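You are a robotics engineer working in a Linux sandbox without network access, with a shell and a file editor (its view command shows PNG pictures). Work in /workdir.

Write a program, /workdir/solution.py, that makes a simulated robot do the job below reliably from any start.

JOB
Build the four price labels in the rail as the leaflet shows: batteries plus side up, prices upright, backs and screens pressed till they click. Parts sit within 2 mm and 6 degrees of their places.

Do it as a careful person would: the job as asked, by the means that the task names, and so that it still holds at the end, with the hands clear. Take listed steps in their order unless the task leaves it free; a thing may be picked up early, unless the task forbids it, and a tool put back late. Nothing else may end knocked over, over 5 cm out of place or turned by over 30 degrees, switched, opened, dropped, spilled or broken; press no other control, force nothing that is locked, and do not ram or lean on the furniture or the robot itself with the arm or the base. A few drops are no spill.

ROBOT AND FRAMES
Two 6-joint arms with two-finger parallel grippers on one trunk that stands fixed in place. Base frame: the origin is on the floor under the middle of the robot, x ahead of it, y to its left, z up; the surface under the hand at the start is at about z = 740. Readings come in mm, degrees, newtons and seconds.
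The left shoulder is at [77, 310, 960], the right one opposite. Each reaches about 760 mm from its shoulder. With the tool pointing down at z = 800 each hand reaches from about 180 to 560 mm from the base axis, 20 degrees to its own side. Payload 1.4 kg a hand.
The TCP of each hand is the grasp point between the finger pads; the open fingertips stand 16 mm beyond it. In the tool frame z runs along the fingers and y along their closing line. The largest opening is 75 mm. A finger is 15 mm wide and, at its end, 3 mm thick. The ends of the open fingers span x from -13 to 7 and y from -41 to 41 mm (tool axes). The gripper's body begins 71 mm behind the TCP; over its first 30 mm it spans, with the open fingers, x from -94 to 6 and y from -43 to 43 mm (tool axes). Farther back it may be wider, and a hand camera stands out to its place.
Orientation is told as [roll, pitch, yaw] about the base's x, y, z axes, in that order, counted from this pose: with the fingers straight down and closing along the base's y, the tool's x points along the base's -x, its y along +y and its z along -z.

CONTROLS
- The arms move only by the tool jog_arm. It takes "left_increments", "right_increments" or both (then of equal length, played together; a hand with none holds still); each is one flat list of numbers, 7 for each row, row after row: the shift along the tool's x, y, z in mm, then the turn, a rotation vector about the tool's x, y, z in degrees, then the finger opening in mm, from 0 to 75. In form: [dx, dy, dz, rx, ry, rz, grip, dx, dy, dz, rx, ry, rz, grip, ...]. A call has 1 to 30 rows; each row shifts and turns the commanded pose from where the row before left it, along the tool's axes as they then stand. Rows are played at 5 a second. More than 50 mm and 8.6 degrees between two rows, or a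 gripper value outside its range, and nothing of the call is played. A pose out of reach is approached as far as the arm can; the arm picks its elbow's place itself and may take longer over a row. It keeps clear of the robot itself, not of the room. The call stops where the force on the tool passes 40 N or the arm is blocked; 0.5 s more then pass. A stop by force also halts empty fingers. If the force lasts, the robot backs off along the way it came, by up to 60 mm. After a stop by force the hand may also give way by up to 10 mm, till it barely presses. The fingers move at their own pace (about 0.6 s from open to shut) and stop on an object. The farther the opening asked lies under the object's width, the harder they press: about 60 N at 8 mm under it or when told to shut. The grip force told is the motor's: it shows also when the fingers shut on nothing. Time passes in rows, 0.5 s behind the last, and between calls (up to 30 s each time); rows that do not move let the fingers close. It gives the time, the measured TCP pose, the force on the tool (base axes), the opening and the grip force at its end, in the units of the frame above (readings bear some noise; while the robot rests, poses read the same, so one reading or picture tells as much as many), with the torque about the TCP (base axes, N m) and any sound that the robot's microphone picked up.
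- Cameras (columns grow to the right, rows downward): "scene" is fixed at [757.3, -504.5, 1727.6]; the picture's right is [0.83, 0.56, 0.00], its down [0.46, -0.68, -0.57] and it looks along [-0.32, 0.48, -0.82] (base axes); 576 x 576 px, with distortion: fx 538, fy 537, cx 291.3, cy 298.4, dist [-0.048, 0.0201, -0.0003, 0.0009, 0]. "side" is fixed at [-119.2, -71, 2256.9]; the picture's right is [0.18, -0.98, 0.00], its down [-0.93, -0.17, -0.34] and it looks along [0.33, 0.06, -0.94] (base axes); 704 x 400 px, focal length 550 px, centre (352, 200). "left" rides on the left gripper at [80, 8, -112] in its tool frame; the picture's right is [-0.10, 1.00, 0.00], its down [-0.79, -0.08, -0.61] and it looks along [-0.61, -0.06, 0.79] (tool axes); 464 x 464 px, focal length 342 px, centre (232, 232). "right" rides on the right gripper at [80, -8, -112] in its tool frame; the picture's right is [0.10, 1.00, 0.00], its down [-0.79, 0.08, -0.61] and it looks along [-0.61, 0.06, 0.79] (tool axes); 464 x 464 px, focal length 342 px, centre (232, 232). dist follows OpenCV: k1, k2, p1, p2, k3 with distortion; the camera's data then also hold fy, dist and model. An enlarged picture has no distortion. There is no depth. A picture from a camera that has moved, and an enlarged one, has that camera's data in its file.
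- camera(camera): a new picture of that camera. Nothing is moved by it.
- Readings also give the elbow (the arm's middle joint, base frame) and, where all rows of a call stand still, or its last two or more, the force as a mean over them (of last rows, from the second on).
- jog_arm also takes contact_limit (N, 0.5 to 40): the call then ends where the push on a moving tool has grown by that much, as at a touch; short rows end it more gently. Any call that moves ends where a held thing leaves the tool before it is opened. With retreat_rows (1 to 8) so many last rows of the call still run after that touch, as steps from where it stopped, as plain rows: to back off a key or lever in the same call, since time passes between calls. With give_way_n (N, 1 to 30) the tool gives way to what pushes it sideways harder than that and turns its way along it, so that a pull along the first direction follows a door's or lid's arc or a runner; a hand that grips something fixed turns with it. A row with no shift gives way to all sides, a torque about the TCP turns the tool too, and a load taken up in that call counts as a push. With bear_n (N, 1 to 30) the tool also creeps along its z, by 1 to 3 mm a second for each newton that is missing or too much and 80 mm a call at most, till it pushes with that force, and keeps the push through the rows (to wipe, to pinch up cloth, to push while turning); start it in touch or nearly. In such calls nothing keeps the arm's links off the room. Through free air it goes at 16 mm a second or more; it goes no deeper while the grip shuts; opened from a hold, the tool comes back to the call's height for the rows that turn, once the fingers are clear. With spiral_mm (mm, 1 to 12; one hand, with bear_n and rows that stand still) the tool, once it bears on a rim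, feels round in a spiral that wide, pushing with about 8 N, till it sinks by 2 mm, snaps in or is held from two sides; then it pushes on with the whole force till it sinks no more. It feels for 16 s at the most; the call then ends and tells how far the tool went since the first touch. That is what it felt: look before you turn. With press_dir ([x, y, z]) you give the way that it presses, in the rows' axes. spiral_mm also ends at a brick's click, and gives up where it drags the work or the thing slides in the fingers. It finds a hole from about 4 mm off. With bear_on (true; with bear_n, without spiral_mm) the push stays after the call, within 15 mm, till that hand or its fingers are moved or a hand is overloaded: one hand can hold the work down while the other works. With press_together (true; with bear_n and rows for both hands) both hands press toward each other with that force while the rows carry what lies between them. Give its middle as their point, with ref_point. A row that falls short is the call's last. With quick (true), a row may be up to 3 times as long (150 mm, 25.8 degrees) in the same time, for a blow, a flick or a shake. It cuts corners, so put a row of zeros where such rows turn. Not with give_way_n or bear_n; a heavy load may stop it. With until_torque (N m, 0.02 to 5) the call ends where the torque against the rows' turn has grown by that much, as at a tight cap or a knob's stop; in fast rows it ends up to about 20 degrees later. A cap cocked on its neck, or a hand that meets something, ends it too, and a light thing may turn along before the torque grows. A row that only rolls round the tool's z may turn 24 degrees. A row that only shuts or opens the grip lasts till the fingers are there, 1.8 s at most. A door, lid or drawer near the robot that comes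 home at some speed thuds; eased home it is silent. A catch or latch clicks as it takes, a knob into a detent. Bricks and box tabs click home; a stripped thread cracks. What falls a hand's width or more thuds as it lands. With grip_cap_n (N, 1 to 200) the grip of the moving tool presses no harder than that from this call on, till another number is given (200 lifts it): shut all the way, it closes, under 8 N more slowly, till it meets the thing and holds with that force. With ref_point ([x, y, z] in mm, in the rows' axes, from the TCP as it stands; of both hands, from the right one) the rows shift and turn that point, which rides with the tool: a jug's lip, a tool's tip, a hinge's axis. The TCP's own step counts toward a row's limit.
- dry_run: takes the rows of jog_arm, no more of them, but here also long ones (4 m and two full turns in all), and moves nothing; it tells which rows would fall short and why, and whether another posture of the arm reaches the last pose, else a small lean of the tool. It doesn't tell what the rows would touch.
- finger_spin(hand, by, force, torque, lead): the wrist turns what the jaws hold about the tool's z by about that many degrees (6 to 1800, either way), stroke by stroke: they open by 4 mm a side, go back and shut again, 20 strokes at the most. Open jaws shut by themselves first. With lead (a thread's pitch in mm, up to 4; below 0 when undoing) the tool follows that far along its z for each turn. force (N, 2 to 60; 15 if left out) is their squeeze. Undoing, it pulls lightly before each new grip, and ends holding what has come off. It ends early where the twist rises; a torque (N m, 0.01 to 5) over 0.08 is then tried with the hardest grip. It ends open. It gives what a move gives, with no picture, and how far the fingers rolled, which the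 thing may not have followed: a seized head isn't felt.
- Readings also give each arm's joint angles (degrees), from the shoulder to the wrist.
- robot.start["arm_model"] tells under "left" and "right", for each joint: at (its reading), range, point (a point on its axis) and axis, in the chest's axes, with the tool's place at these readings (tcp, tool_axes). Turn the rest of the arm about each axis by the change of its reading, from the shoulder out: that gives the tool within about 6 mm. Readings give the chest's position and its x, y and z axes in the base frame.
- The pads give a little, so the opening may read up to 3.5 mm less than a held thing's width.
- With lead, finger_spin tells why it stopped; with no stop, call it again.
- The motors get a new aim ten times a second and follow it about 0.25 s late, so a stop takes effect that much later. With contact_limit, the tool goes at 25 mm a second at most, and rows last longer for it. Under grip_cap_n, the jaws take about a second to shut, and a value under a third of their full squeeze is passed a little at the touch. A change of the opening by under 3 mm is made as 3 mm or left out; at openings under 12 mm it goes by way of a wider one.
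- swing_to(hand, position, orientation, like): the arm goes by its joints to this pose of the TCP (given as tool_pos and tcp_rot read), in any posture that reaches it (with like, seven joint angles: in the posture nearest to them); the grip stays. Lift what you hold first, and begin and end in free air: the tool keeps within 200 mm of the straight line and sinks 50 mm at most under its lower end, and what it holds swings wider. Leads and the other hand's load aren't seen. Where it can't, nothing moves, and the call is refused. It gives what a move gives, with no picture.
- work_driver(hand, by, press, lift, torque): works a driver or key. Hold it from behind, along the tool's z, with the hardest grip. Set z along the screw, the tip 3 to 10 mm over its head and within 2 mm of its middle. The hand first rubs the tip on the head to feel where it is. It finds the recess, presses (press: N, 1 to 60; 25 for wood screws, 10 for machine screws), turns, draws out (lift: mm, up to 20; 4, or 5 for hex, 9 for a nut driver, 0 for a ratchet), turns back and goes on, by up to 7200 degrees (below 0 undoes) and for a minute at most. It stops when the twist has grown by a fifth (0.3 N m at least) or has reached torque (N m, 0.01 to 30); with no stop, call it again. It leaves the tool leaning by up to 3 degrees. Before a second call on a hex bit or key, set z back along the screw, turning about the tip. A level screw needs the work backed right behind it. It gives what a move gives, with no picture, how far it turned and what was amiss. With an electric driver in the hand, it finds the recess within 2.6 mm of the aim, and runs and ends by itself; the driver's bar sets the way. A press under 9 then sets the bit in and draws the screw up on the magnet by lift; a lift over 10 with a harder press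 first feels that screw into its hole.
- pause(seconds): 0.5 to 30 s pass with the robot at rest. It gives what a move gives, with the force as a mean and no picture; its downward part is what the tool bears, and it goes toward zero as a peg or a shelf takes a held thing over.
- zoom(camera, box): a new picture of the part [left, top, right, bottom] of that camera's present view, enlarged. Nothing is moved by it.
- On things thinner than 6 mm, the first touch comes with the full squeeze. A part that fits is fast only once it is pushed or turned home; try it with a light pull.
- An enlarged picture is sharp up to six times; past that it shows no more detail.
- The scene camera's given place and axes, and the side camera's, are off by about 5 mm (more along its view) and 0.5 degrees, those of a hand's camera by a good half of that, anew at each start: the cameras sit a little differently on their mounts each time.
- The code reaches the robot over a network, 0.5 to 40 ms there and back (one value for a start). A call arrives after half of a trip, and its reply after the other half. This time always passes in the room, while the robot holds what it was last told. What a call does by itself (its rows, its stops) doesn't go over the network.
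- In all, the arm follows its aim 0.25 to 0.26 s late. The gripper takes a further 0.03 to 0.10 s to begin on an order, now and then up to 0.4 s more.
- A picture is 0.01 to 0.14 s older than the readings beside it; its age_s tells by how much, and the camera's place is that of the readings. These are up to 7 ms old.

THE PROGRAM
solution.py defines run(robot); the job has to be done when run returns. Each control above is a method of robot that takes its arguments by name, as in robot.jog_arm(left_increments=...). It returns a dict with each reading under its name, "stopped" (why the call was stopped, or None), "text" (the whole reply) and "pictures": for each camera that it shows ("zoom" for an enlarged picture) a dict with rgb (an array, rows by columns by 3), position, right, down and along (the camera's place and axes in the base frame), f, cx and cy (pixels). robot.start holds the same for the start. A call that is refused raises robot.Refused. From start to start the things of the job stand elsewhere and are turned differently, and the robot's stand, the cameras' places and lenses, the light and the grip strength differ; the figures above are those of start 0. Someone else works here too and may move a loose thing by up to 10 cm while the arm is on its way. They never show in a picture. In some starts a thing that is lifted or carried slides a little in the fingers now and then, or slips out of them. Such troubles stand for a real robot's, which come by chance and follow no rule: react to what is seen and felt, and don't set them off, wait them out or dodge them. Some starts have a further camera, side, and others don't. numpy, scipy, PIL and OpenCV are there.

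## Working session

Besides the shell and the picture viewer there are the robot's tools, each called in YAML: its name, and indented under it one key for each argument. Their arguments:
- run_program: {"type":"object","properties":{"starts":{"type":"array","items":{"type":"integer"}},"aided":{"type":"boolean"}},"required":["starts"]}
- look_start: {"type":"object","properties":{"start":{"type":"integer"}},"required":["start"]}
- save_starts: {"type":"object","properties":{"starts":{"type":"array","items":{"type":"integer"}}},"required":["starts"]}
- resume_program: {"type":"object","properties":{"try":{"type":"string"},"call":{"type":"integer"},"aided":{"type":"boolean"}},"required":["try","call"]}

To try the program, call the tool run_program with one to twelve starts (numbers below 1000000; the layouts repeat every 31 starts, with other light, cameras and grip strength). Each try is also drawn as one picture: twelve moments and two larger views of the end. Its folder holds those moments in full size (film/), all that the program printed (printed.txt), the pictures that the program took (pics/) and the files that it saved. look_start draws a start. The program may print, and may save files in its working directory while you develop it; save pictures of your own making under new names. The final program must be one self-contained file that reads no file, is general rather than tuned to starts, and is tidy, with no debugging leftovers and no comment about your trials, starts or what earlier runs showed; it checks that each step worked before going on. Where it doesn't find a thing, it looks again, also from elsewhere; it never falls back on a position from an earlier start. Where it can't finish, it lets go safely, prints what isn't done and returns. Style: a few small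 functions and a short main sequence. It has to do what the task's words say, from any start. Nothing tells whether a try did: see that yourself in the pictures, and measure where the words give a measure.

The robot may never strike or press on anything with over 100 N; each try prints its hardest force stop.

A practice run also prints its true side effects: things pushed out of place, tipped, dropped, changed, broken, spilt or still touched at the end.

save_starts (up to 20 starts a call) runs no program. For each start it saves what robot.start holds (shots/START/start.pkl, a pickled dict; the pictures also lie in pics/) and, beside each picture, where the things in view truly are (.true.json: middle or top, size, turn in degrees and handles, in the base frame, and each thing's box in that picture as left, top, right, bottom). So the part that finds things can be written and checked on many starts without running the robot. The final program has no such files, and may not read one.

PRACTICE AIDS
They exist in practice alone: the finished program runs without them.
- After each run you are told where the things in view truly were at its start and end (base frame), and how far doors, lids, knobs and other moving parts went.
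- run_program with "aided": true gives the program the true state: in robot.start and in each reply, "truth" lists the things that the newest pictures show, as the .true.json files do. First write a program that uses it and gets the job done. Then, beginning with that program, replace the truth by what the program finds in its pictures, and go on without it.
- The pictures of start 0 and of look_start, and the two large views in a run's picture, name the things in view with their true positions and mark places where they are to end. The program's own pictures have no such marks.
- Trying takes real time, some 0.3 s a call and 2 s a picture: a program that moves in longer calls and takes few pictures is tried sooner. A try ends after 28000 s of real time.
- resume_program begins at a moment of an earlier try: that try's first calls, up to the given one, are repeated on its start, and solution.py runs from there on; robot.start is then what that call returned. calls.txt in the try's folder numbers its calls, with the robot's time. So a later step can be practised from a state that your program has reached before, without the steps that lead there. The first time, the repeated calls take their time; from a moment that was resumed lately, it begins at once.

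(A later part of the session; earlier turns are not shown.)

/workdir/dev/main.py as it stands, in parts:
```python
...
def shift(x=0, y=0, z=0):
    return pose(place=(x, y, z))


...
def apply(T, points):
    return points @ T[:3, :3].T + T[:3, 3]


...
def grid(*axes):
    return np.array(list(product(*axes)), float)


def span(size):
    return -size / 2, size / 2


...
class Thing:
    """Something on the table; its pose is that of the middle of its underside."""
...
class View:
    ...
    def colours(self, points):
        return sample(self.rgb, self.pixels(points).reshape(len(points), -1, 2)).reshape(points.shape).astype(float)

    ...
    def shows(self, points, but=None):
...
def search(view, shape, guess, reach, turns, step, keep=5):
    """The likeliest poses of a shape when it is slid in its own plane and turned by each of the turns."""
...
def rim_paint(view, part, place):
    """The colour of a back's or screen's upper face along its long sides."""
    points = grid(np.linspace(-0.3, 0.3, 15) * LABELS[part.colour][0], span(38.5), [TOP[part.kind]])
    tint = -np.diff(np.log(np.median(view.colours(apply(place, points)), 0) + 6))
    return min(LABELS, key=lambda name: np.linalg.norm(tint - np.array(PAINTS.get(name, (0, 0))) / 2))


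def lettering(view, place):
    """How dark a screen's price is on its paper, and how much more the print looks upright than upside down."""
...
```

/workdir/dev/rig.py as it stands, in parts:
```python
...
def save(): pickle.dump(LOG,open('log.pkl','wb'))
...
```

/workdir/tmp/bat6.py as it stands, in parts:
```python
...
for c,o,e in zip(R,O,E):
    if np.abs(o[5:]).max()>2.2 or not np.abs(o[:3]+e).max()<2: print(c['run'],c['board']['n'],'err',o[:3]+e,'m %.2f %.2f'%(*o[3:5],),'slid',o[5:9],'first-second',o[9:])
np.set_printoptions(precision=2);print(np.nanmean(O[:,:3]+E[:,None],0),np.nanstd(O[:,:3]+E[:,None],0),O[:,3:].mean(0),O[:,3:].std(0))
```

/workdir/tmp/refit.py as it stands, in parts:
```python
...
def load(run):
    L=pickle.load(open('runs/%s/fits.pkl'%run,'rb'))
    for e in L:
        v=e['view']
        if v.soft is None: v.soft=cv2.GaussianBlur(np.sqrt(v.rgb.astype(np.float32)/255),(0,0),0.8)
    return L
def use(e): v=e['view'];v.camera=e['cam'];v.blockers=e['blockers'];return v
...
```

```bash
cd /workdir && sed -n 1,330p src/f_job.py
```

```text
# ---------------------------------------------------------------- the job

TIPS = {"back": 9.5, "battery": 0, "screen": 5.5}  # height of the fingertips over a part's underside in a grasp
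ALIKE = {"back": (0, 180), "battery": range(0, 360, 15), "screen": (0,)}  # turns that leave a part the same
TILTS = (0, 10, 20, 30, 40, -10, -20)
WINDOW = [82, 20, 382, 320]  # the part of a hand's picture round the fingertips
HOVER = 30
# The doubts about a thing's pose before and after a close look at it.
DOUBTS = {"back": (LOOSE, (4, 4, 1.5, 0.7, 0.7, 1)), "screen": (LOOSE, (4, 4, 1.5, 0.7, 0.7, 1)),
          "rail": ((8, 8, 8, 1.5, 1.5, 4), (4, 4, 1.5, 0.7, 0.7, 1)),
          "board": ((8, 8, 8, 1, 1, 4), (4, 4, 1.5, 1, 1, 1)),
          "battery": ((8, 8, 4, 0.03, 0.03, 0.03), (4, 4, 3, 20, 20, 20))}
OUTLOOKS = [(255, 320, 15, 10), (330, 320, 15, 20), (270, 110, -20, 0), (330, 110, -20, 20)]  # x, y, yaw, tilt


def grasp(kind, side, tilt):
    """The tool's pose in the frame of a part that it holds across its width."""
    tool = turn("z", side) @ turn("y", -tilt) @ DOWN @ shift(-2, 0, -12)
    return shift(z=TIPS[kind] - apply(tool, grid((-5, 7), [0], [16]))[:, 2].min()) @ tool


def flat(place):
    return shift(*place[:2, 3], TABLE) @ turn("z", heading(place[:2, 0]))


def outlook(arm, x, y, yaw, tilt):
    """A pose high over the arm's own side of the table; the first of the outlooks is its home."""
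    side = np.sign(SHOULDERS[arm.hand][1])
    return shift(x, side * y, TABLE + 230) @ turn("z", side * yaw) @ turn("y", -tilt) @ DOWN


def home(arm):
    return outlook(arm, *OUTLOOKS[0])


class Bench:
    """The table with all that is known to be on it, and the steps of the work."""

    def __init__(self, robot):
        self.arms = [Arm(robot, hand) for hand in SHOULDERS]
        self.cameras = [Camera(robot, name) for name in ("scene", "side") if name in robot.start["pictures"]]
        self.rail, self.board = Thing("rail", rail_shape()), Thing("board", board_shape(), "wood")
        self.leaflet = Thing("leaflet", leaflet_shape())
        self.parts = ([Thing("back", back_shape(length), colour) for colour, (length, _) in LABELS.items()]
                      + [Thing("battery", battery_shape(), colour) for colour in LABELS]
                      + [Thing("screen", screen_shape(length), colour) for colour, (length, _) in LABELS.items()])
        self.things = [self.rail, self.board, self.leaflet] + self.parts  # all but the parts that are built in
        for battery, x in zip([part for part in self.parts if part.kind == "battery"], POSTS):
            battery.base, battery.place = self.board, shift(x, 0, POST_TOP)
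        self.tried = []  # the grasps chosen so far; one that had to be repeated gives way to others
        self.clicks = 0  # how many the parts taken up so far have to give

    @property
    def due(self):
        """How many clicks have yet to be heard."""
        return max(0, self.clicks - sum(arm.clicks for arm in self.arms))

    def seat(self, part):
        return self.rail.pose @ shift(LABELS[part.colour][1], 0, SEAT[part.kind])

    def accept(self, part):
        """From now on the part counts as a piece of the rail."""
        self.rail.shape = self.rail.shape.joined(part.shape, inv(self.rail.pose) @ self.seat(part))
        self.things.remove(part)

    def on_board(self):
        return [thing for thing in self.things if thing.base is self.board]

    def room(self, points, but=None):
        """How far these points stay from the things on the table."""
        return np.min([np.full(len(points), 500)] + [thing.shape.distance(apply(inv(thing.pose), points))
                      for thing in self.things if thing.pose is not None and thing is not but], 0)

    # ---- moving about

    def travel(self, arm, goal, part=None):
        """Take the hand to a pose over the top of things, with the other arm out of its way."""
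        for other in self.arms:
            if other is not arm:
                self.park(other)
        self.route(arm, goal, part)

    def park(self, arm):
        if np.linalg.norm((arm.pose - home(arm))[:3, 3]) > 30:
            self.route(arm, home(arm))

    def route(self, arm, goal, part=None):
        def swept(tool):
            load = apply(tool @ arm.held, part.shape.corners) if part else np.empty((0, 3))
            return np.r_[hull(arm.hand, tool, arm.opening), load]

        here = arm.tool_at(arm.goal)
        start, end = (shift(z=max(0, TABLE + 58 - swept(T)[:, 2].min())) @ T for T in (here, goal))
        least = min(15, *(self.room(swept(T), part).min() - 3 for T in (start, end)))
        middle = shift(330, (start[1, 3] + end[1, 3]) / 2, TABLE + 130) @ DOWN
        for stops in ([start, end], [start, middle, end]):
            across = [joints for a, b in zip(stops, stops[1:]) for joints in arm.line(a, b, 35)]
            poses = [arm.tool_at(joints) for joints in across]
            if all(arm.leeway(T) > -4 and self.room(swept(T), part).min() > least for T in poses):
                break
        up = arm.line(here, start, 20) if start[2, 3] > here[2, 3] + 2 else []
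        down = arm.line(end, goal, 20) if end[2, 3] > goal[2, 3] + 2 else []
        arm.play(arm.lead(up + across + down + [arm.joints_for(goal)] * 2))

    def hover(self, arm, tool, part=None):
        self.travel(arm, shift(z=RISE) @ tool, part)
        self.settle(arm, tool, 3.5)

    def settle(self, arm, tool, within):
        if arm.leeway(tool) < -8:
            raise Mishap(f"the {arm.hand} arm can't reach so far")
        for _ in range(3):
            arm.approach(tool)
            if np.linalg.norm((arm.pose - tool)[:3, 3]) < within:
                return

    # ---- finding things

    def scan(self, camera):
        """Look for the things whose place is not known, first in the whole picture and then closely."""
        wide = camera.look([self.leaflet])
        if self.leaflet.pose is None:
            place, match = sweep(wide, self.leaflet.shape, 700, (-120, -90, -60))
            self.leaflet.put(place if match > 0.5 else None)
        hints = sorted(patches(wide), key=lambda hint: hint[0] == "white")
        if self.rail.pose is None:
            hints.insert(0, (None, sweep(wide, self.rail.shape, 390, (-120, -90, -60, 60, 90, 120))[0], 380, 60))
        for paint, guess, length, width in hints:
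            wanted = [thing for thing in self.things
                      if thing.base is None and thing.pose is None and could_be(thing, paint, length, width)]
            if wanted and self.room(guess[None, :3, 3] + (0, 0, 5))[0] > 0:
                close = camera.look(self.things, wide.window(apply(guess, box(length + 50, width + 50, 0, 22))))
                for thing in wanted:
                    place = recognise(close, thing, guess, camera.doubt)
                    if place is not None:
                        thing.put(flat(place))
                        break

    def find(self, wanted, outlooks=OUTLOOKS):
        """Look until these things are found: from the fixed cameras, then with a hand here and there."""
        for spot, arm in [(None, None)] + list(product(outlooks, self.arms)):
            if all(thing.pose is not None for thing in wanted):
                return
            if arm:
                self.travel(arm, outlook(arm, *spot))
            for camera in self.cameras + [arm] * bool(arm):
                if any(thing.pose is None for thing in wanted):
                    self.scan(camera)

    def prepare(self):
        """Measure the hands' cameras, find everything and give each label the battery that lies nearest to it."""
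        for arm in self.arms:
            arm.swing(home(arm))
            arm.calibrate()
        self.find([thing for thing in self.things if thing.kind != "battery"])
        if self.rail.pose is None or self.board.pose is None:
            raise Mishap("the rail or the battery board is not found")
        posts = sorted((battery.pose for battery in self.on_board()), key=lambda T: (inv(self.rail.pose) @ T)[0, 3])
        for battery, post in zip(self.on_board(), posts):
            battery.put(post, self.board)

    # ---- looking closely

    def sight(self, arm, view, thing, reach):
        """Measure a thing on the table near its known place, and level the arm's readings by it."""
        shape, (before, after) = thing.shape, DOUBTS[thing.kind]
        for battery in self.on_board() * (thing is self.board):
            shape = shape.joined(battery.shape, battery.place)
        place, match = fit(view, shape, thing.pose, reach, yaws(10 * (reach > 20 and before[5] > 1)), before)
        place, match = best([(place, match), refit(view, shape, place, before)])
        if match < (0.5 if thing in self.parts else 0.42):
            raise Mishap(f"the {thing} is not where it was expected", thing)
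        near = shift((inv(place) @ arm.pose)[0, 3] * (thing not in self.parts))
        correction = arm.level(place @ near, flat(thing.pose @ near), after)
        view.camera = correction @ view.camera
        thing.put(correction @ place)

    def take_bearings(self, arm):
        """Level an arm's readings for the first time, from well above the part that is handiest to it."""
        ways = [(cost, part, part.pose @ turn("z", turned) @ grasp(part.kind, side, tilt))
                for part in self.parts if part.pose is not None and part.base is None
                for (_, side, tilt), (cost, turned) in self.grasps(part, part.pose, among=product([arm], (0, 180), TILTS)).items()]
        if ways:
            _, part, tool = min(ways, key=lambda way: way[0])
            self.hover(arm, shift(z=45) @ tool)
            self.sight(arm, arm.look(self.things, WINDOW), part, 35)

    def locate(self, arm, part, reach):
        """Measure where a part lies, together with what it lies on, and make sure that it is the right way up."""
        view = arm.look([thing for thing in self.things if thing not in self.on_board() + [self.board]], WINDOW)
        self.sight(arm, view, part.base or part, reach)
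        if part.base:
            doubt = (4, 4, 0.3, 0.1, 0.1, 0.01) if part.base is self.board else (4, 4, 2, 4, 4, 4)
            place, match = fit(view, part.shape, part.pose, 6, doubt=doubt)
            if match < 0.45:
                raise Mishap(f"the {part} is not where it was expected", part)
            part.put(place, part.base)
        if part.kind == "screen" and lettering(view, part.pose)[1] < -0.03:
            part.put(part.pose @ turn("z", 180), part.base)
            raise Mishap(f"the {part} lies the other way round")
        if part.kind == "battery" and plus_sign(view, part.pose) < PLUS:
            raise Mishap(f"the {part} shows no plus sign", part)

    def sight_held(self, arm, view, part):
        """Measure how the part sits in the fingers, unless it looks just as it did before."""
        guess, eye = arm.pose @ arm.held, view.camera[:3, 3]
        if arm.face is not None and arm.face @ face(view, part, guess) > 0.9:
            return
        pitches = [turn("y", a) for a in range(-12, 13, 4)]
        if part.kind == "battery":  # too small to show its distance, or its lean at all closely
            place, match = fit(view, part.shape, guess, 10, pitches, (4, 1, 0.01, 1, 4, 0.01), 0.8)
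            place = pose(guess[:3, :3], eye + unit(place[:3, 3] - eye) * np.linalg.norm(guess[:3, 3] - eye))
        else:
            doubt = (4, 1, 3, 0.6, 4, 0.6)
            place, match = refine(view, part.shape, guess, doubt, (1.4, 1, 0.7, 0.5, 0.5))
            if match < 0.75:
                others = [fit(view, part.shape, guess @ shift(z=z), 10, pitches, doubt, 0.8) for z in (-3, 0, 3)]
                place, match = best([(place, match + 0.1)] + others)
        if match < 0.4:
            raise Mishap(f"the {part} is not seen in the fingers")
        arm.held, arm.face = inv(arm.pose) @ place, face(view, part, place)

    def inspect(self, arm, part, least):
        """Tell if the part is seen in its seat; otherwise note where it lies, if it lies near."""
        part.put(self.seat(part), self.rail)
        view = arm.look(self.things, WINDOW)
        self.sight(arm, view, self.rail, 14)
        place, match = refine(view, part.shape, part.pose, (1, 1, 0.5, 0.3, 0.3, 0.5))
        if match > least and np.abs(untwist(inv(part.pose) @ place)[:2]).max() < 2:
            return True
        place, match = fit(view, part.shape, part.pose @ shift(z=3), 20, yaws(15, 5), (4, 4, 2, 6, 6, 4))
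        part.put(*((place, self.rail) if match > 0.5 else (None,)))
        return False

    # ---- planning

    def grasps(self, part, place, turns=(0,), among=None):
        """The grasps that work on a part at this pose, as {(arm, side, tilt): (cost, turn of the part)}."""
        found = {}
        for key, turned in product(among or product(self.arms, (0, 180), TILTS), turns):
            arm, side, tilt = key
            tool = place @ turn("z", turned) @ grasp(part.kind, side, tilt)
            spare = min(arm.leeway(tool), arm.leeway(shift(z=HOVER + RISE) @ tool))
            if spare > 0:
                hand = hull(arm.hand, tool, WIDTH[part.kind] + 18)
                room = (self.room(hand, part) + np.clip(place[2, 3] + 16 - hand[:, 2], 0, 8)).min()
                cost = (tilt / 15) ** 2 + max(0, 3 - spare / 5) + max(0, 8 - room) / 2 + 2 * self.tried.count((part, key))
                if room > 2 and cost < found.get(key, (np.inf,))[0]:
                    found[key] = cost, turned
        return found

    def free_spots(self, part):
        """Poses on the table with room all round for the part, those in easy reach first."""
        places = grid(range(250, 500, 20), range(-360, 361, 20), [TABLE + 3])
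        spare = self.room(places, part) - np.abs(part.shape.corners[:, 0]).max() - 22
        cost = np.hypot(places[:, 0] - 330, 0.7 * places[:, 1]) - 3 * spare.clip(0, 20)
        chosen = []
        for k in np.argsort(cost):
            if spare[k] > 0 and all(np.linalg.norm(places[k] - other) > 45 for other in chosen):
                chosen.append(places[k])
        return [shift(x, y, TABLE) @ turn("z", yaw) for x, y, _ in chosen[:14] for yaw in range(0, 360, 30)]

    def plan(self, part):
        """How to take the part next: (arm, the tool's pose in the part's frame, where to put it down or None)."""
        alike = ALIKE[part.kind]
        picks, puts = self.grasps(part, part.pose, alike), self.grasps(part, self.seat(part))
        ways = [(picks[key][0] + 2 * puts[key][0], key, None) for key in picks if key in puts]
        if picks and min((way[0] for way in ways), default=np.inf) > 12:
            firsts, seconds = (sorted(keys, key=keys.get)[:5] for keys in (picks, puts))
            for spot in self.free_spots(part):
                downs = self.grasps(part, spot, among=firsts)
                ups = downs and self.grasps(part, spot, alike[::3] if len(alike) > 2 else alike, seconds)
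                rest = min((ups[key][0] + 2 * puts[key][0] for key in ups), default=50)
                ways += [(12 + picks[key][0] + downs[key][0] + rest, key, spot) for key in downs]
        if not ways:
            return None, None, None
        cost, (arm, side, tilt), spot = min(ways, key=lambda way: way[0])
        part.put(part.pose @ turn("z", picks[arm, side, tilt][1]), part.base)
        self.tried.append((part, (arm, side, tilt)))
        return arm, grasp(part.kind, side, tilt), spot

    def touches(self, arm, part):
        """The tool's poses with the shut fingertips on top of a part, the handiest first."""
        outward, found = heading(part.pose[:3, 3] - SHOULDERS[arm.hand]), []
        end = max(0, part.shape.corners[:, 0].max() - 22)  # nearer to an edge, the part would tip over
        for x, tilt, swung, spin in product((-end, 0, end), range(-30, 61, 10), (0, -20, 20), (0, -45, 45, -90, 90)):
            tool = turn("z", outward + swung) @ turn("y", -tilt) @ DOWN @ turn("z", spin)
            tool = shift(*apply(part.pose, np.array([x, 0, TOP[part.kind] + 2]))) @ tool @ shift(-1, 0, -15)
            spare = min(arm.leeway(tool), arm.leeway(shift(z=HOVER + RISE) @ tool))
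            if spare > 0:
                hand = hull(arm.hand, tool, 0)
                room = min(self.room(hand, part).min(), hand[:, 2].min() - TABLE)
                found.append(((tilt / 15) ** 2 + abs(spin) / 45 + abs(x) / 8 + max(0, 5 - spare / 4)
                              + 2 * max(0, 9 - room), tool))
        return [tool for _, tool in sorted(found, key=lambda item: item[0])]

    def plan_drag(self, part):
        """How to slide a part to where it is easier to take: (arm, the tool's pose in its frame, the shift)."""
        arm = min(self.arms, key=lambda arm: np.linalg.norm(part.pose[:3, 3] - SHOULDERS[arm.hand]))
        way = np.array([350, np.clip(part.pose[1, 3], -300, 300), TABLE]) - part.pose[:3, 3]
        pulls = [turn("z", a)[:3, 0] * length for length in (140, 100, 70, 40) for a in range(0, 360, 10)]
        outline = apply(part.pose, part.shape.points[::5])
        least = min(15, self.room(outline, part).min() - 1)
        pulls = [pull for pull in sorted(pulls, key=lambda pull: np.linalg.norm(way - pull))[:70]
                 if all(self.room(outline + share * pull, part).min() > least for share in np.linspace(0.1, 1.2, 8))]
        for pull, tool in product(pulls, self.touches(arm, part)[:3]):
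            if all(arm.leeway(T) > 0 and self.room(hull(arm.hand, T, 0), part).min() > 4
                   for T in (shift(*share * pull) @ tool for share in (0.25, 0.5, 0.75, 1))):
                return arm, inv(part.pose) @ tool, pull
        raise Mishap(f"the {part} is out of reach")

    # ---- handling

    def slide(self, arm, tool, pull):
        """Set the shut fingertips down at this pose and draw them along with what lies under them."""
        arm.gap = 0
        self.settle(arm, shift(z=8) @ tool, 3)
        arm.push([(shift(z=4) @ tool, 0), (tool, 0), (tool, 2), (tool, 4)])
        arm.move(shift(*pull) @ tool, min(8, np.linalg.norm(pull) / 4), force=4)
        arm.move(shift(z=40) @ shift(*pull) @ tool)

    def drag(self, part):
        arm, touch, pull = self.plan_drag(part)
        arm.gap = 60
        self.hover(arm, shift(z=HOVER) @ part.pose @ touch)
        self.sight(arm, arm.look(self.things, WINDOW), part, 30)
        self.slide(arm, part.pose @ touch, pull)
        part.put(None)

    def pick(self, arm, part, grip):
```

```bash
cd /workdir && sed -n 331,700p src/f_job.py; cat dev/harness.py; cat dev/solution_dev.py
```

```text
        arm.gap = WIDTH[part.kind] + 18
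        if part.base is self.board:  # a post leaves room for the fingertips under the battery
            grip = shift(z=-2) @ grip
        self.hover(arm, shift(z=HOVER) @ part.pose @ grip)
        self.locate(arm, part, 30)
        self.settle(arm, part.pose @ grip, 1.3 if part.kind == "battery" else 2.5)
        for _ in range(3 * (part.kind == "battery")):
            self.locate(arm, part, 6)
            if (np.abs(untwist(inv(part.pose) @ arm.pose)[:3] - grip[:3, 3]) < (2, 3, 1.8)).all():
                break
            self.settle(arm, part.pose @ grip, 1.3)
        arm.grip(0)
        if abs(arm.opening - WIDTH[part.kind] + 1) > 3.5:
            raise Mishap(f"the fingers missed the {part}", part)
        held = inv(arm.pose) @ part.pose
        arm.held, arm.face = shift(y=-held[1, 3]) @ pose(inv(grip)[:3, :3], held[:3, 3]), None
        part.put(None)
        self.sight_held(arm, arm.look(self.things, WINDOW), part)

    def align(self, arm, part):
        """Hold the part just over its seat, going by sight."""
        self.hover(arm, shift(z=RIM[part.kind] + 15) @ self.seat(part) @ inv(arm.held), part)
        for attempt in range(5):
            view = arm.look(self.things, WINDOW)
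            self.sight_held(arm, view, part)
            view.blockers.append((part.shape, arm.pose @ arm.held, 1))
            self.sight(arm, view, self.rail, 4 if attempt else 30)
            goal = self.seat(part) @ shift(z=RIM[part.kind] + 4)
            miss = untwist(inv(goal) @ arm.pose @ arm.held)
            if (np.abs(miss) < (1.2, 1.2, 2.5, 1.5, 1.5, 1)).all():
                return
            self.settle(arm, goal @ inv(arm.held), 1.5)
        raise Mishap(f"the {part} can't be lined up with its seat")

    def lower(self, arm, place, height):
        """Lower the held part from this height until it bears lightly on what is under it."""
        tool = place @ inv(arm.held)
        arm.push([(shift(z=z) @ tool, 0) for z in np.arange(height, -1, -2)] + [(tool, 2), (tool, 3)])
        return tool

    def let_go(self, arm, part):
        if not arm.adrift:
            arm.relax()
        for _ in range(3):
            arm.grip(WIDTH[part.kind] + 18)
            if arm.opening > WIDTH[part.kind] + 8:
                break
        arm.held = None
        arm.move(shift(z=30) @ arm.pose)
        if arm.adrift:
            arm.swing(shift(z=10) @ arm.pose)

    def put_down(self, arm, part, spot):
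        self.travel(arm, shift(z=14) @ spot @ inv(arm.held), part)
        self.lower(arm, spot @ shift(z=-2), 12)
        part.put(spot)
        self.let_go(arm, part)

    def insert(self, arm, part):
        tool = self.lower(arm, self.seat(part), RIM[part.kind] + 2)
        if part.kind != "battery":
            arm.push([(tool, 7), (tool, 10), (tool, 10)])
            if self.due and arm.pose[2, 3] - tool[2, 3] > 2.5:
                arm.feel(20)
            else:
                arm.press(tool, 22, self.due)
        self.let_go(arm, part)

    def press_home(self, arm, part, grip):
        """Press on the middle of a part that lies in its seat with the shut fingers."""
        tool = self.seat(part) @ shift(z=TOP[part.kind] - TIPS[part.kind]) @ grip
        arm.gap = 0
        self.settle(arm, shift(z=10) @ tool, 4)
        arm.push([(shift(z=z) @ tool, 0) for z in range(8, -1, -2)] + [(tool, 5), (tool, 10)])
        arm.press(tool, 34, self.due)
        arm.move(shift(z=25) @ tool)
        arm.grip(WIDTH[part.kind] + 18)

    def review(self, part):
        """Look at a part's seat from above and press the part if it lies there loosely; tell if it is home."""
        puts = self.grasps(part, self.seat(part))
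        if not puts:
            raise Mishap(f"the seat of the {part} is out of reach")
        arm, side, tilt = min(puts, key=lambda key: puts[key][0] + key[2] / 10)
        grip, arm.gap = grasp(part.kind, side, tilt), WIDTH[part.kind] + 18
        self.hover(arm, shift(z=HOVER + 10) @ self.seat(part) @ grip)
        for nudges in range(3):
            if self.inspect(arm, part, 0.45):
                break
            way = (self.seat(part) - part.pose)[:3, 3] * (1, 1, 0) if part.base else None
            if part.kind != "battery" or way is None or np.linalg.norm(way) > 10 or nudges == 2:
                return False
            self.slide(arm, shift(*-way) @ self.seat(part) @ shift(z=TOP["battery"] + 2) @ grip, way + 3 * unit(way))
            arm.grip(WIDTH[part.kind] + 18)
        if self.due:
            self.press_home(arm, part, grip)
        return not self.due

    def advance(self, part):
        """Take the part one move nearer to its seat, or into it; tell if it is home."""
        self.find([part.base or part], [])
        self.find([self.rail])
        if self.rail.pose is None:
            raise Mishap("the rail is not found")
        for arm in self.arms:
            if not arm.sightings:
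                self.take_bearings(arm)
        if (part.pose is None or part.base is self.rail) and self.review(part):
            return True
        self.find([part.base or part])
        if part.pose is None:
            raise Mishap(f"the {part} is not found")
        arm, grip, spot = self.plan(part)
        if arm is None:
            return self.drag(part)
        self.pick(arm, part, grip)
        if spot is not None:
            return self.put_down(arm, part, spot)
        self.align(arm, part)
        self.insert(arm, part)
        return (self.inspect(arm, part, 0.62) or part.kind != "battery") and not self.due

    def recover(self, part, lost):
        """After a mishap get the hands empty and up in the clear, and forget the places of what was lost."""
        for _, arm in product(range(3), self.arms):
            try:
                if arm.held is not None and abs(arm.opening - WIDTH[part.kind] + 1) < 3.5:
                    if arm.adrift:
                        arm.swing(shift(z=20) @ arm.pose)
                    self.put_down(arm, part, max(self.free_spots(part), key=lambda spot: arm.leeway(spot @ inv(arm.held))))
                elif arm.adrift or arm.gap == 0:
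                    self.let_go(arm, part)
            except Mishap as mishap:
                print(f"While recovering: {mishap}.")
        for thing in lost:
            thing.put(None)

    def install(self, part):
        """Build the part in; tell if that has worked."""
        self.clicks = max(self.clicks, sum(arm.clicks for arm in self.arms)) + (part.kind != "battery")
        mishaps = []
        for _ in range(12):
            try:
                if self.advance(part):
                    self.accept(part)
                    return True
            except Mishap as mishap:
                print(f"Mishap: {mishap}.")
                self.recover(part, mishap.lost)
                mishaps.append(str(mishap))
                if mishaps.count(str(mishap)) > (1 if "not found" in str(mishap) else 4):
                    break
        return False


def run(robot):
    bench = Bench(robot)
    try:
        bench.prepare()
        all(bench.install(part) for part in bench.parts)
    except Mishap as mishap:
        print(f"Stopping: {mishap}.")
    left = [str(part) for part in bench.parts if part in bench.things]
    if left:
        print("Not built in:", ", ".join(left))
    for arm in bench.arms:
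        bench.park(arm)
"""development wrapper: logging and truth"""
import sys,time,pickle,traceback,builtins
import numpy as np
import main as M
from main import *
np.set_printoptions(precision=1,suppress=True,linewidth=200)
LOG=[];ALL={};ROBOT=None;TRUTH={};T0=time.time();OUT=None;NOTES=[]
class Spy:
    def __init__(s,r): s.r=r;s.start=r.start;s.Refused=r.Refused;s.t=0;s.n=0;s.pics=0;s.truth=[];s.take(r.start)
    def take(s,r):
        s.t=r.get('time',s.t)
        if r.get('truth'):
            s.truth=r['truth']
            for t in s.truth:
                if 'coin' not in t['name']: TRUTH[t['name']]=t
    def __getattr__(s,k):
        f=getattr(s.r,k)
        def g(**kw):
            s.n+=1;r=f(**kw);s.take(r);s.pics+=k in('camera','zoom')
            if k not in('camera','zoom'):
                extra=[l for l in r['text'].split('\n') if l and ('out of reach' in l or not l.startswith(('time','left','right','chest','head pan','stopped in','stops so')))];extra=[l for l in extra if 'stops so far' not in l]
                if extra or r['stopped']: say('  reply',(r['stopped'] or '')[:130],extra)
            return r
        return g
def say(*a): OUT.write(' '.join(('[%d %.0f] '%(ROBOT.n,ROBOT.t)+' '.join(map(str,a))).split())+'\n');OUT.flush()
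def note(*a): say('!!',*a);NOTES.append('%d:'%ROBOT.n+' '.join(map(str,a)).replace("Mishap: ","").replace("label's ","").replace('the ','')[:70])
def wrap(obj,name,after=None,before=None):
    f=getattr(obj,name)
    def g(*a,**k):
        if before: before(*a,**k)
        r=f(*a,**k)
        if after: after(r,*a,**k)
        return r
    setattr(obj,name,g)
def truth_pose(t): return shift(t['centre'][0],t['centre'][1],t['foot_top_z'][0])@turn('z',t['yaw'])
def name_of(p): return {'rail':'label rail','battery':'coin battery','board':'battery board'}.get(p.kind,f'{p.colour} label {p.kind}' if p.colour else p.kind)
def true_miss(p):
    D=[t for t in ROBOT.truth if t['name']==name_of(p)];r=TRUTH.get('label rail')
    if not D or not r: return None
    seat=truth_pose(r)@shift(LABELS[p.colour][1],0,SEAT[p.kind])
    t=min(D,key=lambda t:np.linalg.norm(t['centre']-seat[:3,3]))
    return np.r_[apply(inv(seat),truth_pose(t)[:3,3]),(t['yaw']-r['yaw']+180)%360-180,t['tilt']]
def true_place(p):
    D=[t for t in ROBOT.truth if t['name']==name_of(p)] if p.kind=='battery' else [TRUTH.get(name_of(p))]
    return [(t['centre'],t['yaw'],t['tilt']) for t in D if t]
def sighted(t):
    E=LOG[-2:];e=max(E,key=lambda e:e['match'])
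    return '%.2f'%E[0]['match']+('>%.2f'%e['match'] if e['match']>E[0]['match']+0.02 else ''),untwist(inv(E[0]['guess'])@e['place'])
def xy(T): return None if T is None else np.r_[T[:3,3],heading(T[:2,0])]
def start(robot,snap=True):
    global ROBOT,OUT
    ROBOT=Spy(robot);OUT=open('log.txt','w');M.print=note
    def fitted(r,view,shape,guess,*a,**k):
        LOG.append(dict(n=ROBOT.n,view=view,cam=view.camera.copy(),blockers=list(view.blockers),shape=shape,guess=guess,args=a,kw=k,place=r[0],match=r[1],truth=ROBOT.truth))
    wrap(M,'fit',fitted);wrap(M,'refit',fitted)
    wrap(Arm,'calibrate',lambda r,a:say('calib %.2f'%r,untwist(a.mount)))
    wrap(Arm,'approach',lambda r,a,tool,**k:say('  am',untwist(inv(tool)@a.pose),))
    wrap(Arm,'push',lambda r,a,st:say('  push',st[-1][1],'off',untwist(inv(st[-1][0])@a.pose),'F',a.reply[a.hand+'_contact_force']))
    wrap(Arm,'feel',lambda r,a,f:say('  felt',a.clicks,'F',a.reply[a.hand+'_contact_force']))
    wrap(Arm,'grip',lambda r,a,g:g==0 and say('  grip',a.opening))
    wrap(M,'recognise',lambda r,v,t,g,d:r is not None and say('  found',t,'%.2f'%max(e['match'] for e in LOG if e['n']==ROBOT.n),xy(r),'true',true_place(t)))
    wrap(Bench,'scan',before=lambda b,c:say('scan',c.name,[str(t) for t in b.things if t.pose is None and t.kind!='battery'][:4]))
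    wrap(Bench,'sight',lambda r,b,a,v,t,*x:say('  sight',t,*sighted(t),'err',a.error))
    wrap(M,'plus_sign',lambda r,*a:say('  plus %.2f'%r))
    wrap(Bench,'slide',before=lambda b,a,t,p:(say('  slide',p),np.linalg.norm(p)<20 and NOTES.append('%d:nudge'%ROBOT.n)))
    wrap(Bench,'locate',lambda r,b,a,t,*x:t.base and say('  on base',t,'%.2f'%LOG[-1]['match'],untwist(inv(LOG[-1]['guess'])@LOG[-1]['place'])))
    wrap(Bench,'sight_held',lambda r,b,a,v,p:say('  held',ALL.get(ROBOT.n,'same'),untwist(a.held@DOWN),'over seat',untwist(inv(b.seat(p))@a.pose@a.held),'true',true_miss(p)))
    wrap(Bench,'plan',lambda r,b,p:say('PLAN',p,xy(p.pose),'true',true_place(p),r[0] and (r[0].hand,'tilt %.0f'%np.degrees(np.arccos(-r[1][2,2])),xy(r[2]))))
    wrap(Bench,'plan_drag',lambda r,b,p:(say('  drag',r[0].hand,r[1][:3,3],r[0].joints_for(p.pose@r[1]),r[2]),NOTES.append('%d:drag'%ROBOT.n)))
    last={};wrap(M,'refine',lambda r,v,s,g,d,*a:(d[0]==1 and last.update(r=r,g=g),d[1]==1 and ALL.update({ROBOT.n:max(ALL.get(ROBOT.n,0),round(float(r[1]),2))})))
    wrap(Bench,'inspect',lambda r,b,a,p,*x:say('  inspect',r,'due',b.due,'%.2f'%last['r'][1],untwist(inv(last['g'])@last['r'][0]),'true',true_miss(p)))
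    wrap(Bench,'review',before=lambda b,p:(say('review',p),NOTES.append('%d:review %s'%(ROBOT.n,p.kind))))
    wrap(Bench,'press_home',before=lambda b,a,p,g:NOTES.append('%d:press'%ROBOT.n))
    def accepted(r,b,p):
        m=true_miss(p)
        if m is not None and (np.abs(m[:3]).max()>2.6 or m[4]>3 or p.kind=='screen' and abs(m[3])>5): note('WRONG',p,m)
    wrap(Bench,'accept',accepted)
    if snap: wrap(Bench,'advance',before=lambda b,p:snapshot(b))
    return ROBOT
def finish():
    for e in LOG: e['view'].soft=None
    pickle.dump(LOG,open('fits.pkl','wb'));print('; '.join(NOTES[:14]),'| %d pictures, %.0f s'%(ROBOT.pics,time.time()-T0))
def snapshot(b):
    rs=[(a.reply) for a in b.arms]
    for a in b.arms+b.cameras: a.robot=None
    for a in b.arms: a.reply={k:v for k,v in a.reply.items() if k not in('pictures','truth')}
    pickle.dump(b,open('state_%d.pkl'%ROBOT.n,'wb'))
    for a in b.arms+b.cameras: a.robot=ROBOT
    for a,p in zip(b.arms,rs): a.reply=p
def restore(run,n):
    b=pickle.load(open('/workdir/runs/%s/state_%d.pkl'%(run,n),'rb'));ROBOT.n=n
    for a in b.arms+b.cameras: a.robot=ROBOT
    return b
def whole(robot):
    robot=start(robot)
    try: M.run(robot)
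    except Exception: traceback.print_exc(file=OUT);NOTES.insert(0,'CRASH '+traceback.format_exc()[-200:])
    finish()
import sys; sys.path.insert(0,'/workdir/dev')
import harness
def run(robot):
    harness.whole(robot)
```

```bash
cd /workdir && cat tmp/plan2.py; echo ------; cat tmp/plan3.py; echo ------; cat tmp/refit.py; echo -----; cat tmp/ov.py; cat tmp/show.sh; ls runs | tail -30; du -sh runs; df -h /workdir | tail -1
```

```text
import sys,pickle,time;sys.path[:0]=['dev','tmp']
from harness import *
from lay2 import things
def bench(i):
    class R: start=pickle.load(open(f'shots/{i}/start.pkl','rb'))
    b=Bench(R);T=things(i);D={t['name']:t for t in T}
    for p in b.things:
        if p.kind!='battery' and name_of(p) in D: p.put(truth_pose(D[name_of(p)]))
    if b.leaflet.pose is None:
        for c in ('side','scene'):
            p=R.start['pictures'][c];P,m=sweep(View(p,camera_pose(p),[]),b.leaflet.shape,700,(-120,-90,-60))
            if m>0.6: b.leaflet.put(P);break
    return b
if __name__=='__main__':
  b=bench(0);print([(leeway(a.hand,outlook(a,*o)),inverse(a.hand,outlook(a,*o))) for a in b.arms[:1] for o in OUTLOOKS])
  for i in (5,6,8,10,13,16,18,20,22,24,25,29):
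    b=bench(i)
    for p in b.parts:
        if p.kind=='battery' or b.grasps(p,p.pose,ALIKE[p.kind]): continue
        t0=time.time()
        try: a,t,pull=b.plan_drag(p)
        except Mishap as m: print(i,m);continue
        T=p.pose@t;h=hull(a.hand,T,0);print(i,p,'%.0f'%np.linalg.norm((p.pose[:3,3]-SHOULDERS[a.hand])[:2]),t[:3,3],'tilt %.0f'%np.degrees(np.arccos(-T[2,2])),inverse(a.hand,T),'room %.0f'%b.room(h,p).min(),'low %.0f'%(h[len(h)//3:,2].min()-TABLE),pull[:2,3],'%.1f'%(time.time()-t0),end=' ')
        p.put(pull@p.pose);print(len(b.grasps(p,p.pose,ALIKE[p.kind])))
------
import sys;sys.path[:0]=['dev','tmp']
from plan2 import *
def sim(i):
    b=bench(i);out=[]
    posts = sorted((b.board.pose @ shift(x, 0, POST_TOP) for x in POSTS), key=lambda T: (inv(b.rail.pose) @ T)[0, 3])
    for bat,post in zip([p for p in b.parts if p.kind=='battery'],posts): bat.put(post,b.board)
    for p in b.parts:
        s=''
        for k in range(5):
            a,g,spot=b.plan(p)
            if a is None:
                try: a,t,pull=b.plan_drag(p)
                except Mishap as m: s+='FAIL ';break
                T=p.pose@t;s+='D(%.0f,%.0f|%.0f,%.0f t%.0f)'%(*t[:2,3],*pull[:2,3],np.degrees(np.arccos(-T[2,2])));p.put(pull@p.pose);continue
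            s+=a.hand[0]+'%.0f'%np.degrees(np.arccos(-g[2,2]))
            if spot is None: break
            p.put(spot);s+='>'
        else: s+='LOOP'
        out.append(s);b.accept(p)
    return ' '.join(out)
if __name__=='__main__':
    b=bench(0);print([round(a.leeway(outlook(a,*o))) for a in b.arms[:1] for o in OUTLOOKS])
    for i in map(int,sys.argv[1:]):
        t0=time.time();print(i,sim(i),'%.0fs'%(time.time()-t0),flush=True)
------
import sys,pickle,time;sys.path[:0]=['dev','tmp']
from harness import *
def load(run):
    L=pickle.load(open('runs/%s/fits.pkl'%run,'rb'))
    for e in L:
        v=e['view']
        if v.soft is None: v.soft=cv2.GaussianBlur(np.sqrt(v.rgb.astype(np.float32)/255),(0,0),0.8)
    return L
def use(e): v=e['view'];v.camera=e['cam'];v.blockers=e['blockers'];return v
if __name__=='__main__':
  for run,ns in(('024_start5',(19,24,29,34)),('024_start0',(45,47,49,53,56))):
    for e in load(run):
        if e['n'] in ns and (run=='024_start5' or len(e['shape'].points)>3000):
            v=use(e);P,m=fit(v,e['shape'],e['guess'],*e['args'],**e['kw']);t0=time.time();Q,k=refit(v,e['shape'],P,e['args'][2])
            print(e['n'],'%.2f'%e['match'],untwist(inv(e['guess'])@e['place']),'%.2f'%m,untwist(inv(e['guess'])@P),'%.2f'%k,untwist(inv(e['guess'])@Q),'%.1fs'%(time.time()-t0))
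-----
"""overlay fits: ov.py run out cols n1 n2 ..."""
import sys,pickle;sys.path.insert(0,'/workdir/dev')
from main import *
from PIL import Image
def draw(e,scale=1.0):
    v=e['view'];v.camera=e['cam'];v.blockers=e['blockers']
    im=cv2.resize(v.rgb,None,fx=scale,fy=scale,interpolation=cv2.INTER_AREA if scale<1 else cv2.INTER_CUBIC).copy()
    return im
def dots(im,e,scale,col):
    v=e['view'];v.camera=e['cam'];v.blockers=e['blockers']
    p,t=v.edges(e['shape'],e['place'])
    for u in (v.pixels(apply(e['place'],p))+0.5)*scale: im[int(u[1]),int(u[0])]=col
if __name__=='__main__':
    L=pickle.load(open('runs/%s/fits.pkl'%sys.argv[1],'rb'));cols=int(sys.argv[2]);size=int(sys.argv[3]);ims=[]
    for n in map(int,sys.argv[4:]):
        E=[e for e in L if e['n']==n];sc=size/E[0]['view'].rgb.shape[0];im=draw(E[0],sc);best={}
        for e in E:
            k=len(e['shape'].points)
            if k not in best or e['match']>best[k]['match']: best[k]=e
        for e,c in zip(best.values(),[(255,0,255),(0,255,255),(255,255,0),(255,0,0)]*9): dots(im,e,sc,c)
        cv2.putText(im,'%d '%n+' '.join('%.2f'%e['match'] for e in best.values()),(3,12),0,0.4,(255,255,0));ims.append(im[:size,:size])
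    while len(ims)%cols: ims.append(ims[0]*0)
    Image.fromarray(np.vstack([np.hstack(ims[i:i+cols]) for i in range(0,len(ims),cols)])).save('tmp/m.png')
show () 
{ 
    awk -v a=$2 -v b=$3 '{n=substr($1,2)+0; if(n>=a&&n<=b) print}' runs/$1/log.txt | grep -v "reply \['stops so far" | cut -c1-${4:-200}
}
027_start24
027_start5
027_start8
028_start2
028_start5
028_start8
029_start2
029_start24
029_start5
029_start8
030_start0
030_start24
030_start5
030_start8
031_start107
031_start110
031_start111
031_start118
031_start120
031_start122
031_start96
031_start99
032_start110
032_start118
032_start122
032_start96
033_start118
033_start123
033_start130
033_start96
4.5G	runs
/dev/vda        252G  6.6G   75G   9% /
```

```bash
cd /workdir && cat > tmp/looks.py <<'EOF'
"""appearance of backs and screens in the hand pictures: at the seat (inspect), before insertion (empty) and at the pick"""
import sys,re,glob,os;sys.path[:0]=['dev','tmp']
from refit import *
def tint(view,part,place):
    points = grid(np.linspace(-0.3, 0.3, 15) * LABELS[part.colour][0], span(38.5), [TOP[part.kind]])
    return -np.diff(np.log(np.median(view.colours(apply(place, points)), 0) + 6))
for run in sys.argv[1:]:
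    L=load(run);part=None;rows=[]
    for l in open('runs/%s/log.txt'%run):
        n=int(l[1:].split()[0]) if l[0]=='[' else -1
        m=re.search(r"(PLAN|review) (\w+) label's (\w+)",l)
        if m: part=Thing(m[3],None,m[2])
        if part is None or part.kind=='battery': continue
        E=[e for e in L if e['n']==n]
        if ' inspect ' in l:
            e=max(E[:2],key=lambda e:e['match']);v=use(e);P=e['place']@shift(LABELS[part.colour][1],0,SEAT[part.kind])
            print(run,n,'seat',part,'%.2f %.2f'%lettering(v,P),rim_paint(v,part,P),tint(v,part,P).round(2),l.split('inspect')[1].strip()[:90])
        elif re.search(r"sight \w+ label's",l):
            m=re.search(r"sight (\w+) label's (\w+)",l);p=Thing(m[2],None,m[1])
            e=max(E[:2],key=lambda e:e['match']);v=use(e);P=e['place']
            print(run,n,'pick',p,'%.2f %.2f'%lettering(v,P),rim_paint(v,p,P),tint(v,p,P).round(2))
EOF
python tmp/looks.py 033_start130 033_start118 033_start123 033_start96 032_start110 032_start122 031_start107 031_start111 031_start120 031_start99 > tmp/looks.txt 2>&1; grep 033_start130 tmp/looks.txt | cut -c13-170; python - <<'EOF'
import re,collections,numpy as np
D=collections.defaultdict(list)
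for l in open('/workdir/tmp/looks.txt'):
    w=l.split()
    if w[0]=='033_start130' and int(w[1])>240: continue
    D[w[2],w[5]].append((float(w[6]),abs(float(w[7])),w[8]==w[3]))
for k,v in D.items():
    v=np.array(v);print(k,len(v),v.min(0),v.max(0),v[:,2].mean())
EOF
```

```text
 36 pick green label's back 0.05 -0.01 green [-0.4  0.3]
 55 seat green label's back 0.15 0.02 green [-0.6  0.7] True due 1 0.74 [-0.1 0.2 0.8 0. 0.2 0.1] true [ 0.9 0.8 1. -180. 0. ]
 60 seat green label's back 0.15 0.03 green [-0.6  0.7] True due 1 0.75 [-0. 0.2 0.8 -0.1 -0.3 0.2] true [ 0.9 0.8 1. -180. 0. ]
 70 pick white label's back 0.13 -0.03 white [-0.   0.1]
 87 seat white label's back 0.15 0.01 white [-0.  0.] False due 0 0.51 [-0.2 0.1 -0. -0. 0.2 -0.2] true [-0. 0.4 0. -1. 0. ]
 90 pick red label's back 0.33 -0.06 red [1.1 0.2]
 99 pick red label's back 0.14 -0.01 red [0.9 0.2]
 114 seat red label's back 0.15 0.02 red [0.9 0.2] True due 0 0.70 [ 0.2 0.1 0.1 -0.1 0.1 -0.4] true [ 0. -0.2 0. 179. 0. ]
 117 pick yellow label's back 0.15 -0.02 yellow [0.2 1.4]
 134 seat yellow label's back 0.14 0.03 yellow [0.1 1. ] True due 0 0.67 [ 0.3 0.1 0.3 0. 0.1 -0.4] true [ 0.1 -1. 0. -1. 0. ]
 232 seat green label's screen 0.33 0.03 green [-0.6  0.7] True due 1 0.47 [ 0.3 -0.6 -0.3 -0. 0. -0. ] true [-193.5 181.1 -31. -19. 0. ]
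 259 seat green label's screen 0.33 0.02 green [-0.6  0.7] False due 1 0.45 [ 0.3 -0.5 -0.2 -0. 0. -0. ] true [-193.5 181.1 -31. -19. 0. ]
 278 seat green label's screen 0.33 0.03 green [-0.6  0.7] True due 1 0.55 [ 0.8 -0.8 -0.3 -0. -0. 0. ] true [-193.5 181.1 -31. -19. 0. ]
 302 seat green label's screen 0.32 0.03 green [-0.6  0.8] True due 1 0.58 [ 0.5 -0.7 -0.4 -0. -0. 0.1] true [-193.5 181.1 -31. -19. 0. ]
 326 seat green label's screen 0.33 0.03 green [-0.6  0.8] True due 1 0.57 [ 0.5 -0.6 -0.4 -0. -0. 0. ] true [-193.5 181.1 -31. -19. 0. ]
('pick', 'back') 55 [0.04 0.   1.  ] [0.33 0.07 1.  ] 1.0
('seat', 'back') 44 [0.01 0.   0.  ] [0.26 0.06 1.  ] 0.9545454545454546
('seat', 'screen') 38 [0.29 0.03 1.  ] [0.56 0.17 1.  ] 1.0
('pick', 'screen') 51 [0.34 0.11 1.  ] [0.55 0.18 1.  ] 1.0
```

```bash
cd /workdir && grep "seat.*screen" tmp/looks.txt | awk '{print $1,$2,$4,$7,$8}' | sort -k5 -g | head -16; grep "seat.*back" tmp/looks.txt | awk '$4!=$9' | cut -c1-150; grep "back" tmp/looks.txt | sort -k7 -g | tail -5 | cut -c1-90
cat > tmp/faces.py <<'EOF'
"""rectified upper faces at the seat"""
import sys,re;sys.path[:0]=['dev','tmp']
from refit import *
from PIL import Image
def seats(run):
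    L=load(run);part=None
    for l in open('runs/%s/log.txt'%run):
        n=int(l[1:].split()[0]) if l[0]=='[' else -1
        m=re.search(r"(PLAN|review) (\w+) label's (\w+)",l)
        if m: part=Thing(m[3],None,m[2])
        if part is not None and ' inspect ' in l:
            E=[e for e in L if e['n']==n];e=max(E[:2],key=lambda e:e['match'])
            yield n,part,use(e),e['place']@shift(LABELS[part.colour][1],0,0),l
def rect(v,P):
    g=grid(np.arange(26,-26,-0.33),np.arange(-48,48,0.33),[0]);g=g[:,[1,0,2]]
    c=v.colours(apply(P,g).reshape(158,-1,3));s=v.shows(apply(P,g)).reshape(158,-1);c[~s]*=0.5
    return c.astype(np.uint8)
if __name__=='__main__':
    ims=[]
    for run in sys.argv[1:]:
        seen=set()
        for n,p,v,P,l in seats(run):
            if p.kind!='back' and str(p) not in seen:
                seen.add(str(p));im=rect(v,P@shift(z=43)).copy();cv2.putText(im,'%s %d %.2f %.2f'%(run[9:],n,*lettering(v,P@shift(z=31))),(3,12),0,0.4,(255,0,255));ims.append(im)
    while len(ims)%4: ims.append(ims[0]*0)
    Image.fromarray(np.vstack([np.hstack(ims[i:i+4]) for i in range(0,len(ims),4)])).save('tmp/m.png')
EOF
python tmp/faces.py 033_start118 033_start123 033_start96
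```

```text
033_start130 259 green 0.33 0.02
033_start130 232 green 0.33 0.03
033_start130 278 green 0.33 0.03
033_start130 302 green 0.32 0.03
033_start130 326 green 0.33 0.03
033_start118 319 white 0.29 0.07
032_start122 280 white 0.44 0.11
033_start96 274 white 0.38 0.11
031_start120 288 yellow 0.41 0.12
032_start110 267 white 0.45 0.12
033_start96 315 yellow 0.42 0.12
031_start107 242 green 0.49 0.13
031_start111 246 green 0.46 0.13
031_start111 275 white 0.36 0.13
031_start111 295 red 0.48 0.13
032_start110 285 red 0.50 0.13
033_start118 130 seat yellow label's back 0.17 -0.03 white [-0. -0.] False due 1 0.29 [ 1.7 -0.5 0.3 -0. -0. 0.1] true [-447. 221. -16. -153. 0.]
031_start99 60 seat green label's back 0.01 -0.00 white [-0. -0.] False due 0 0.62 [ 0.3 -0.2 -0.2 0.1 -0. -0.1] true [ 0.9 0.8 0. 179. 0. ]
033_start118 137 pick yellow label's back 0.25 -0.04 yellow [0.2 1.1]
031_start120 54 seat green label's back 0.26 0.06 green [-0.3  0.5] False due 0 0.46 [ 0.6
033_start123 96 pick red label's back 0.26 -0.00 red [0.9 0.1]
031_start111 103 pick red label's back 0.29 0.05 red [0.7 0.1]
033_start130 90 pick red label's back 0.33 -0.06 red [1.1 0.2]
```

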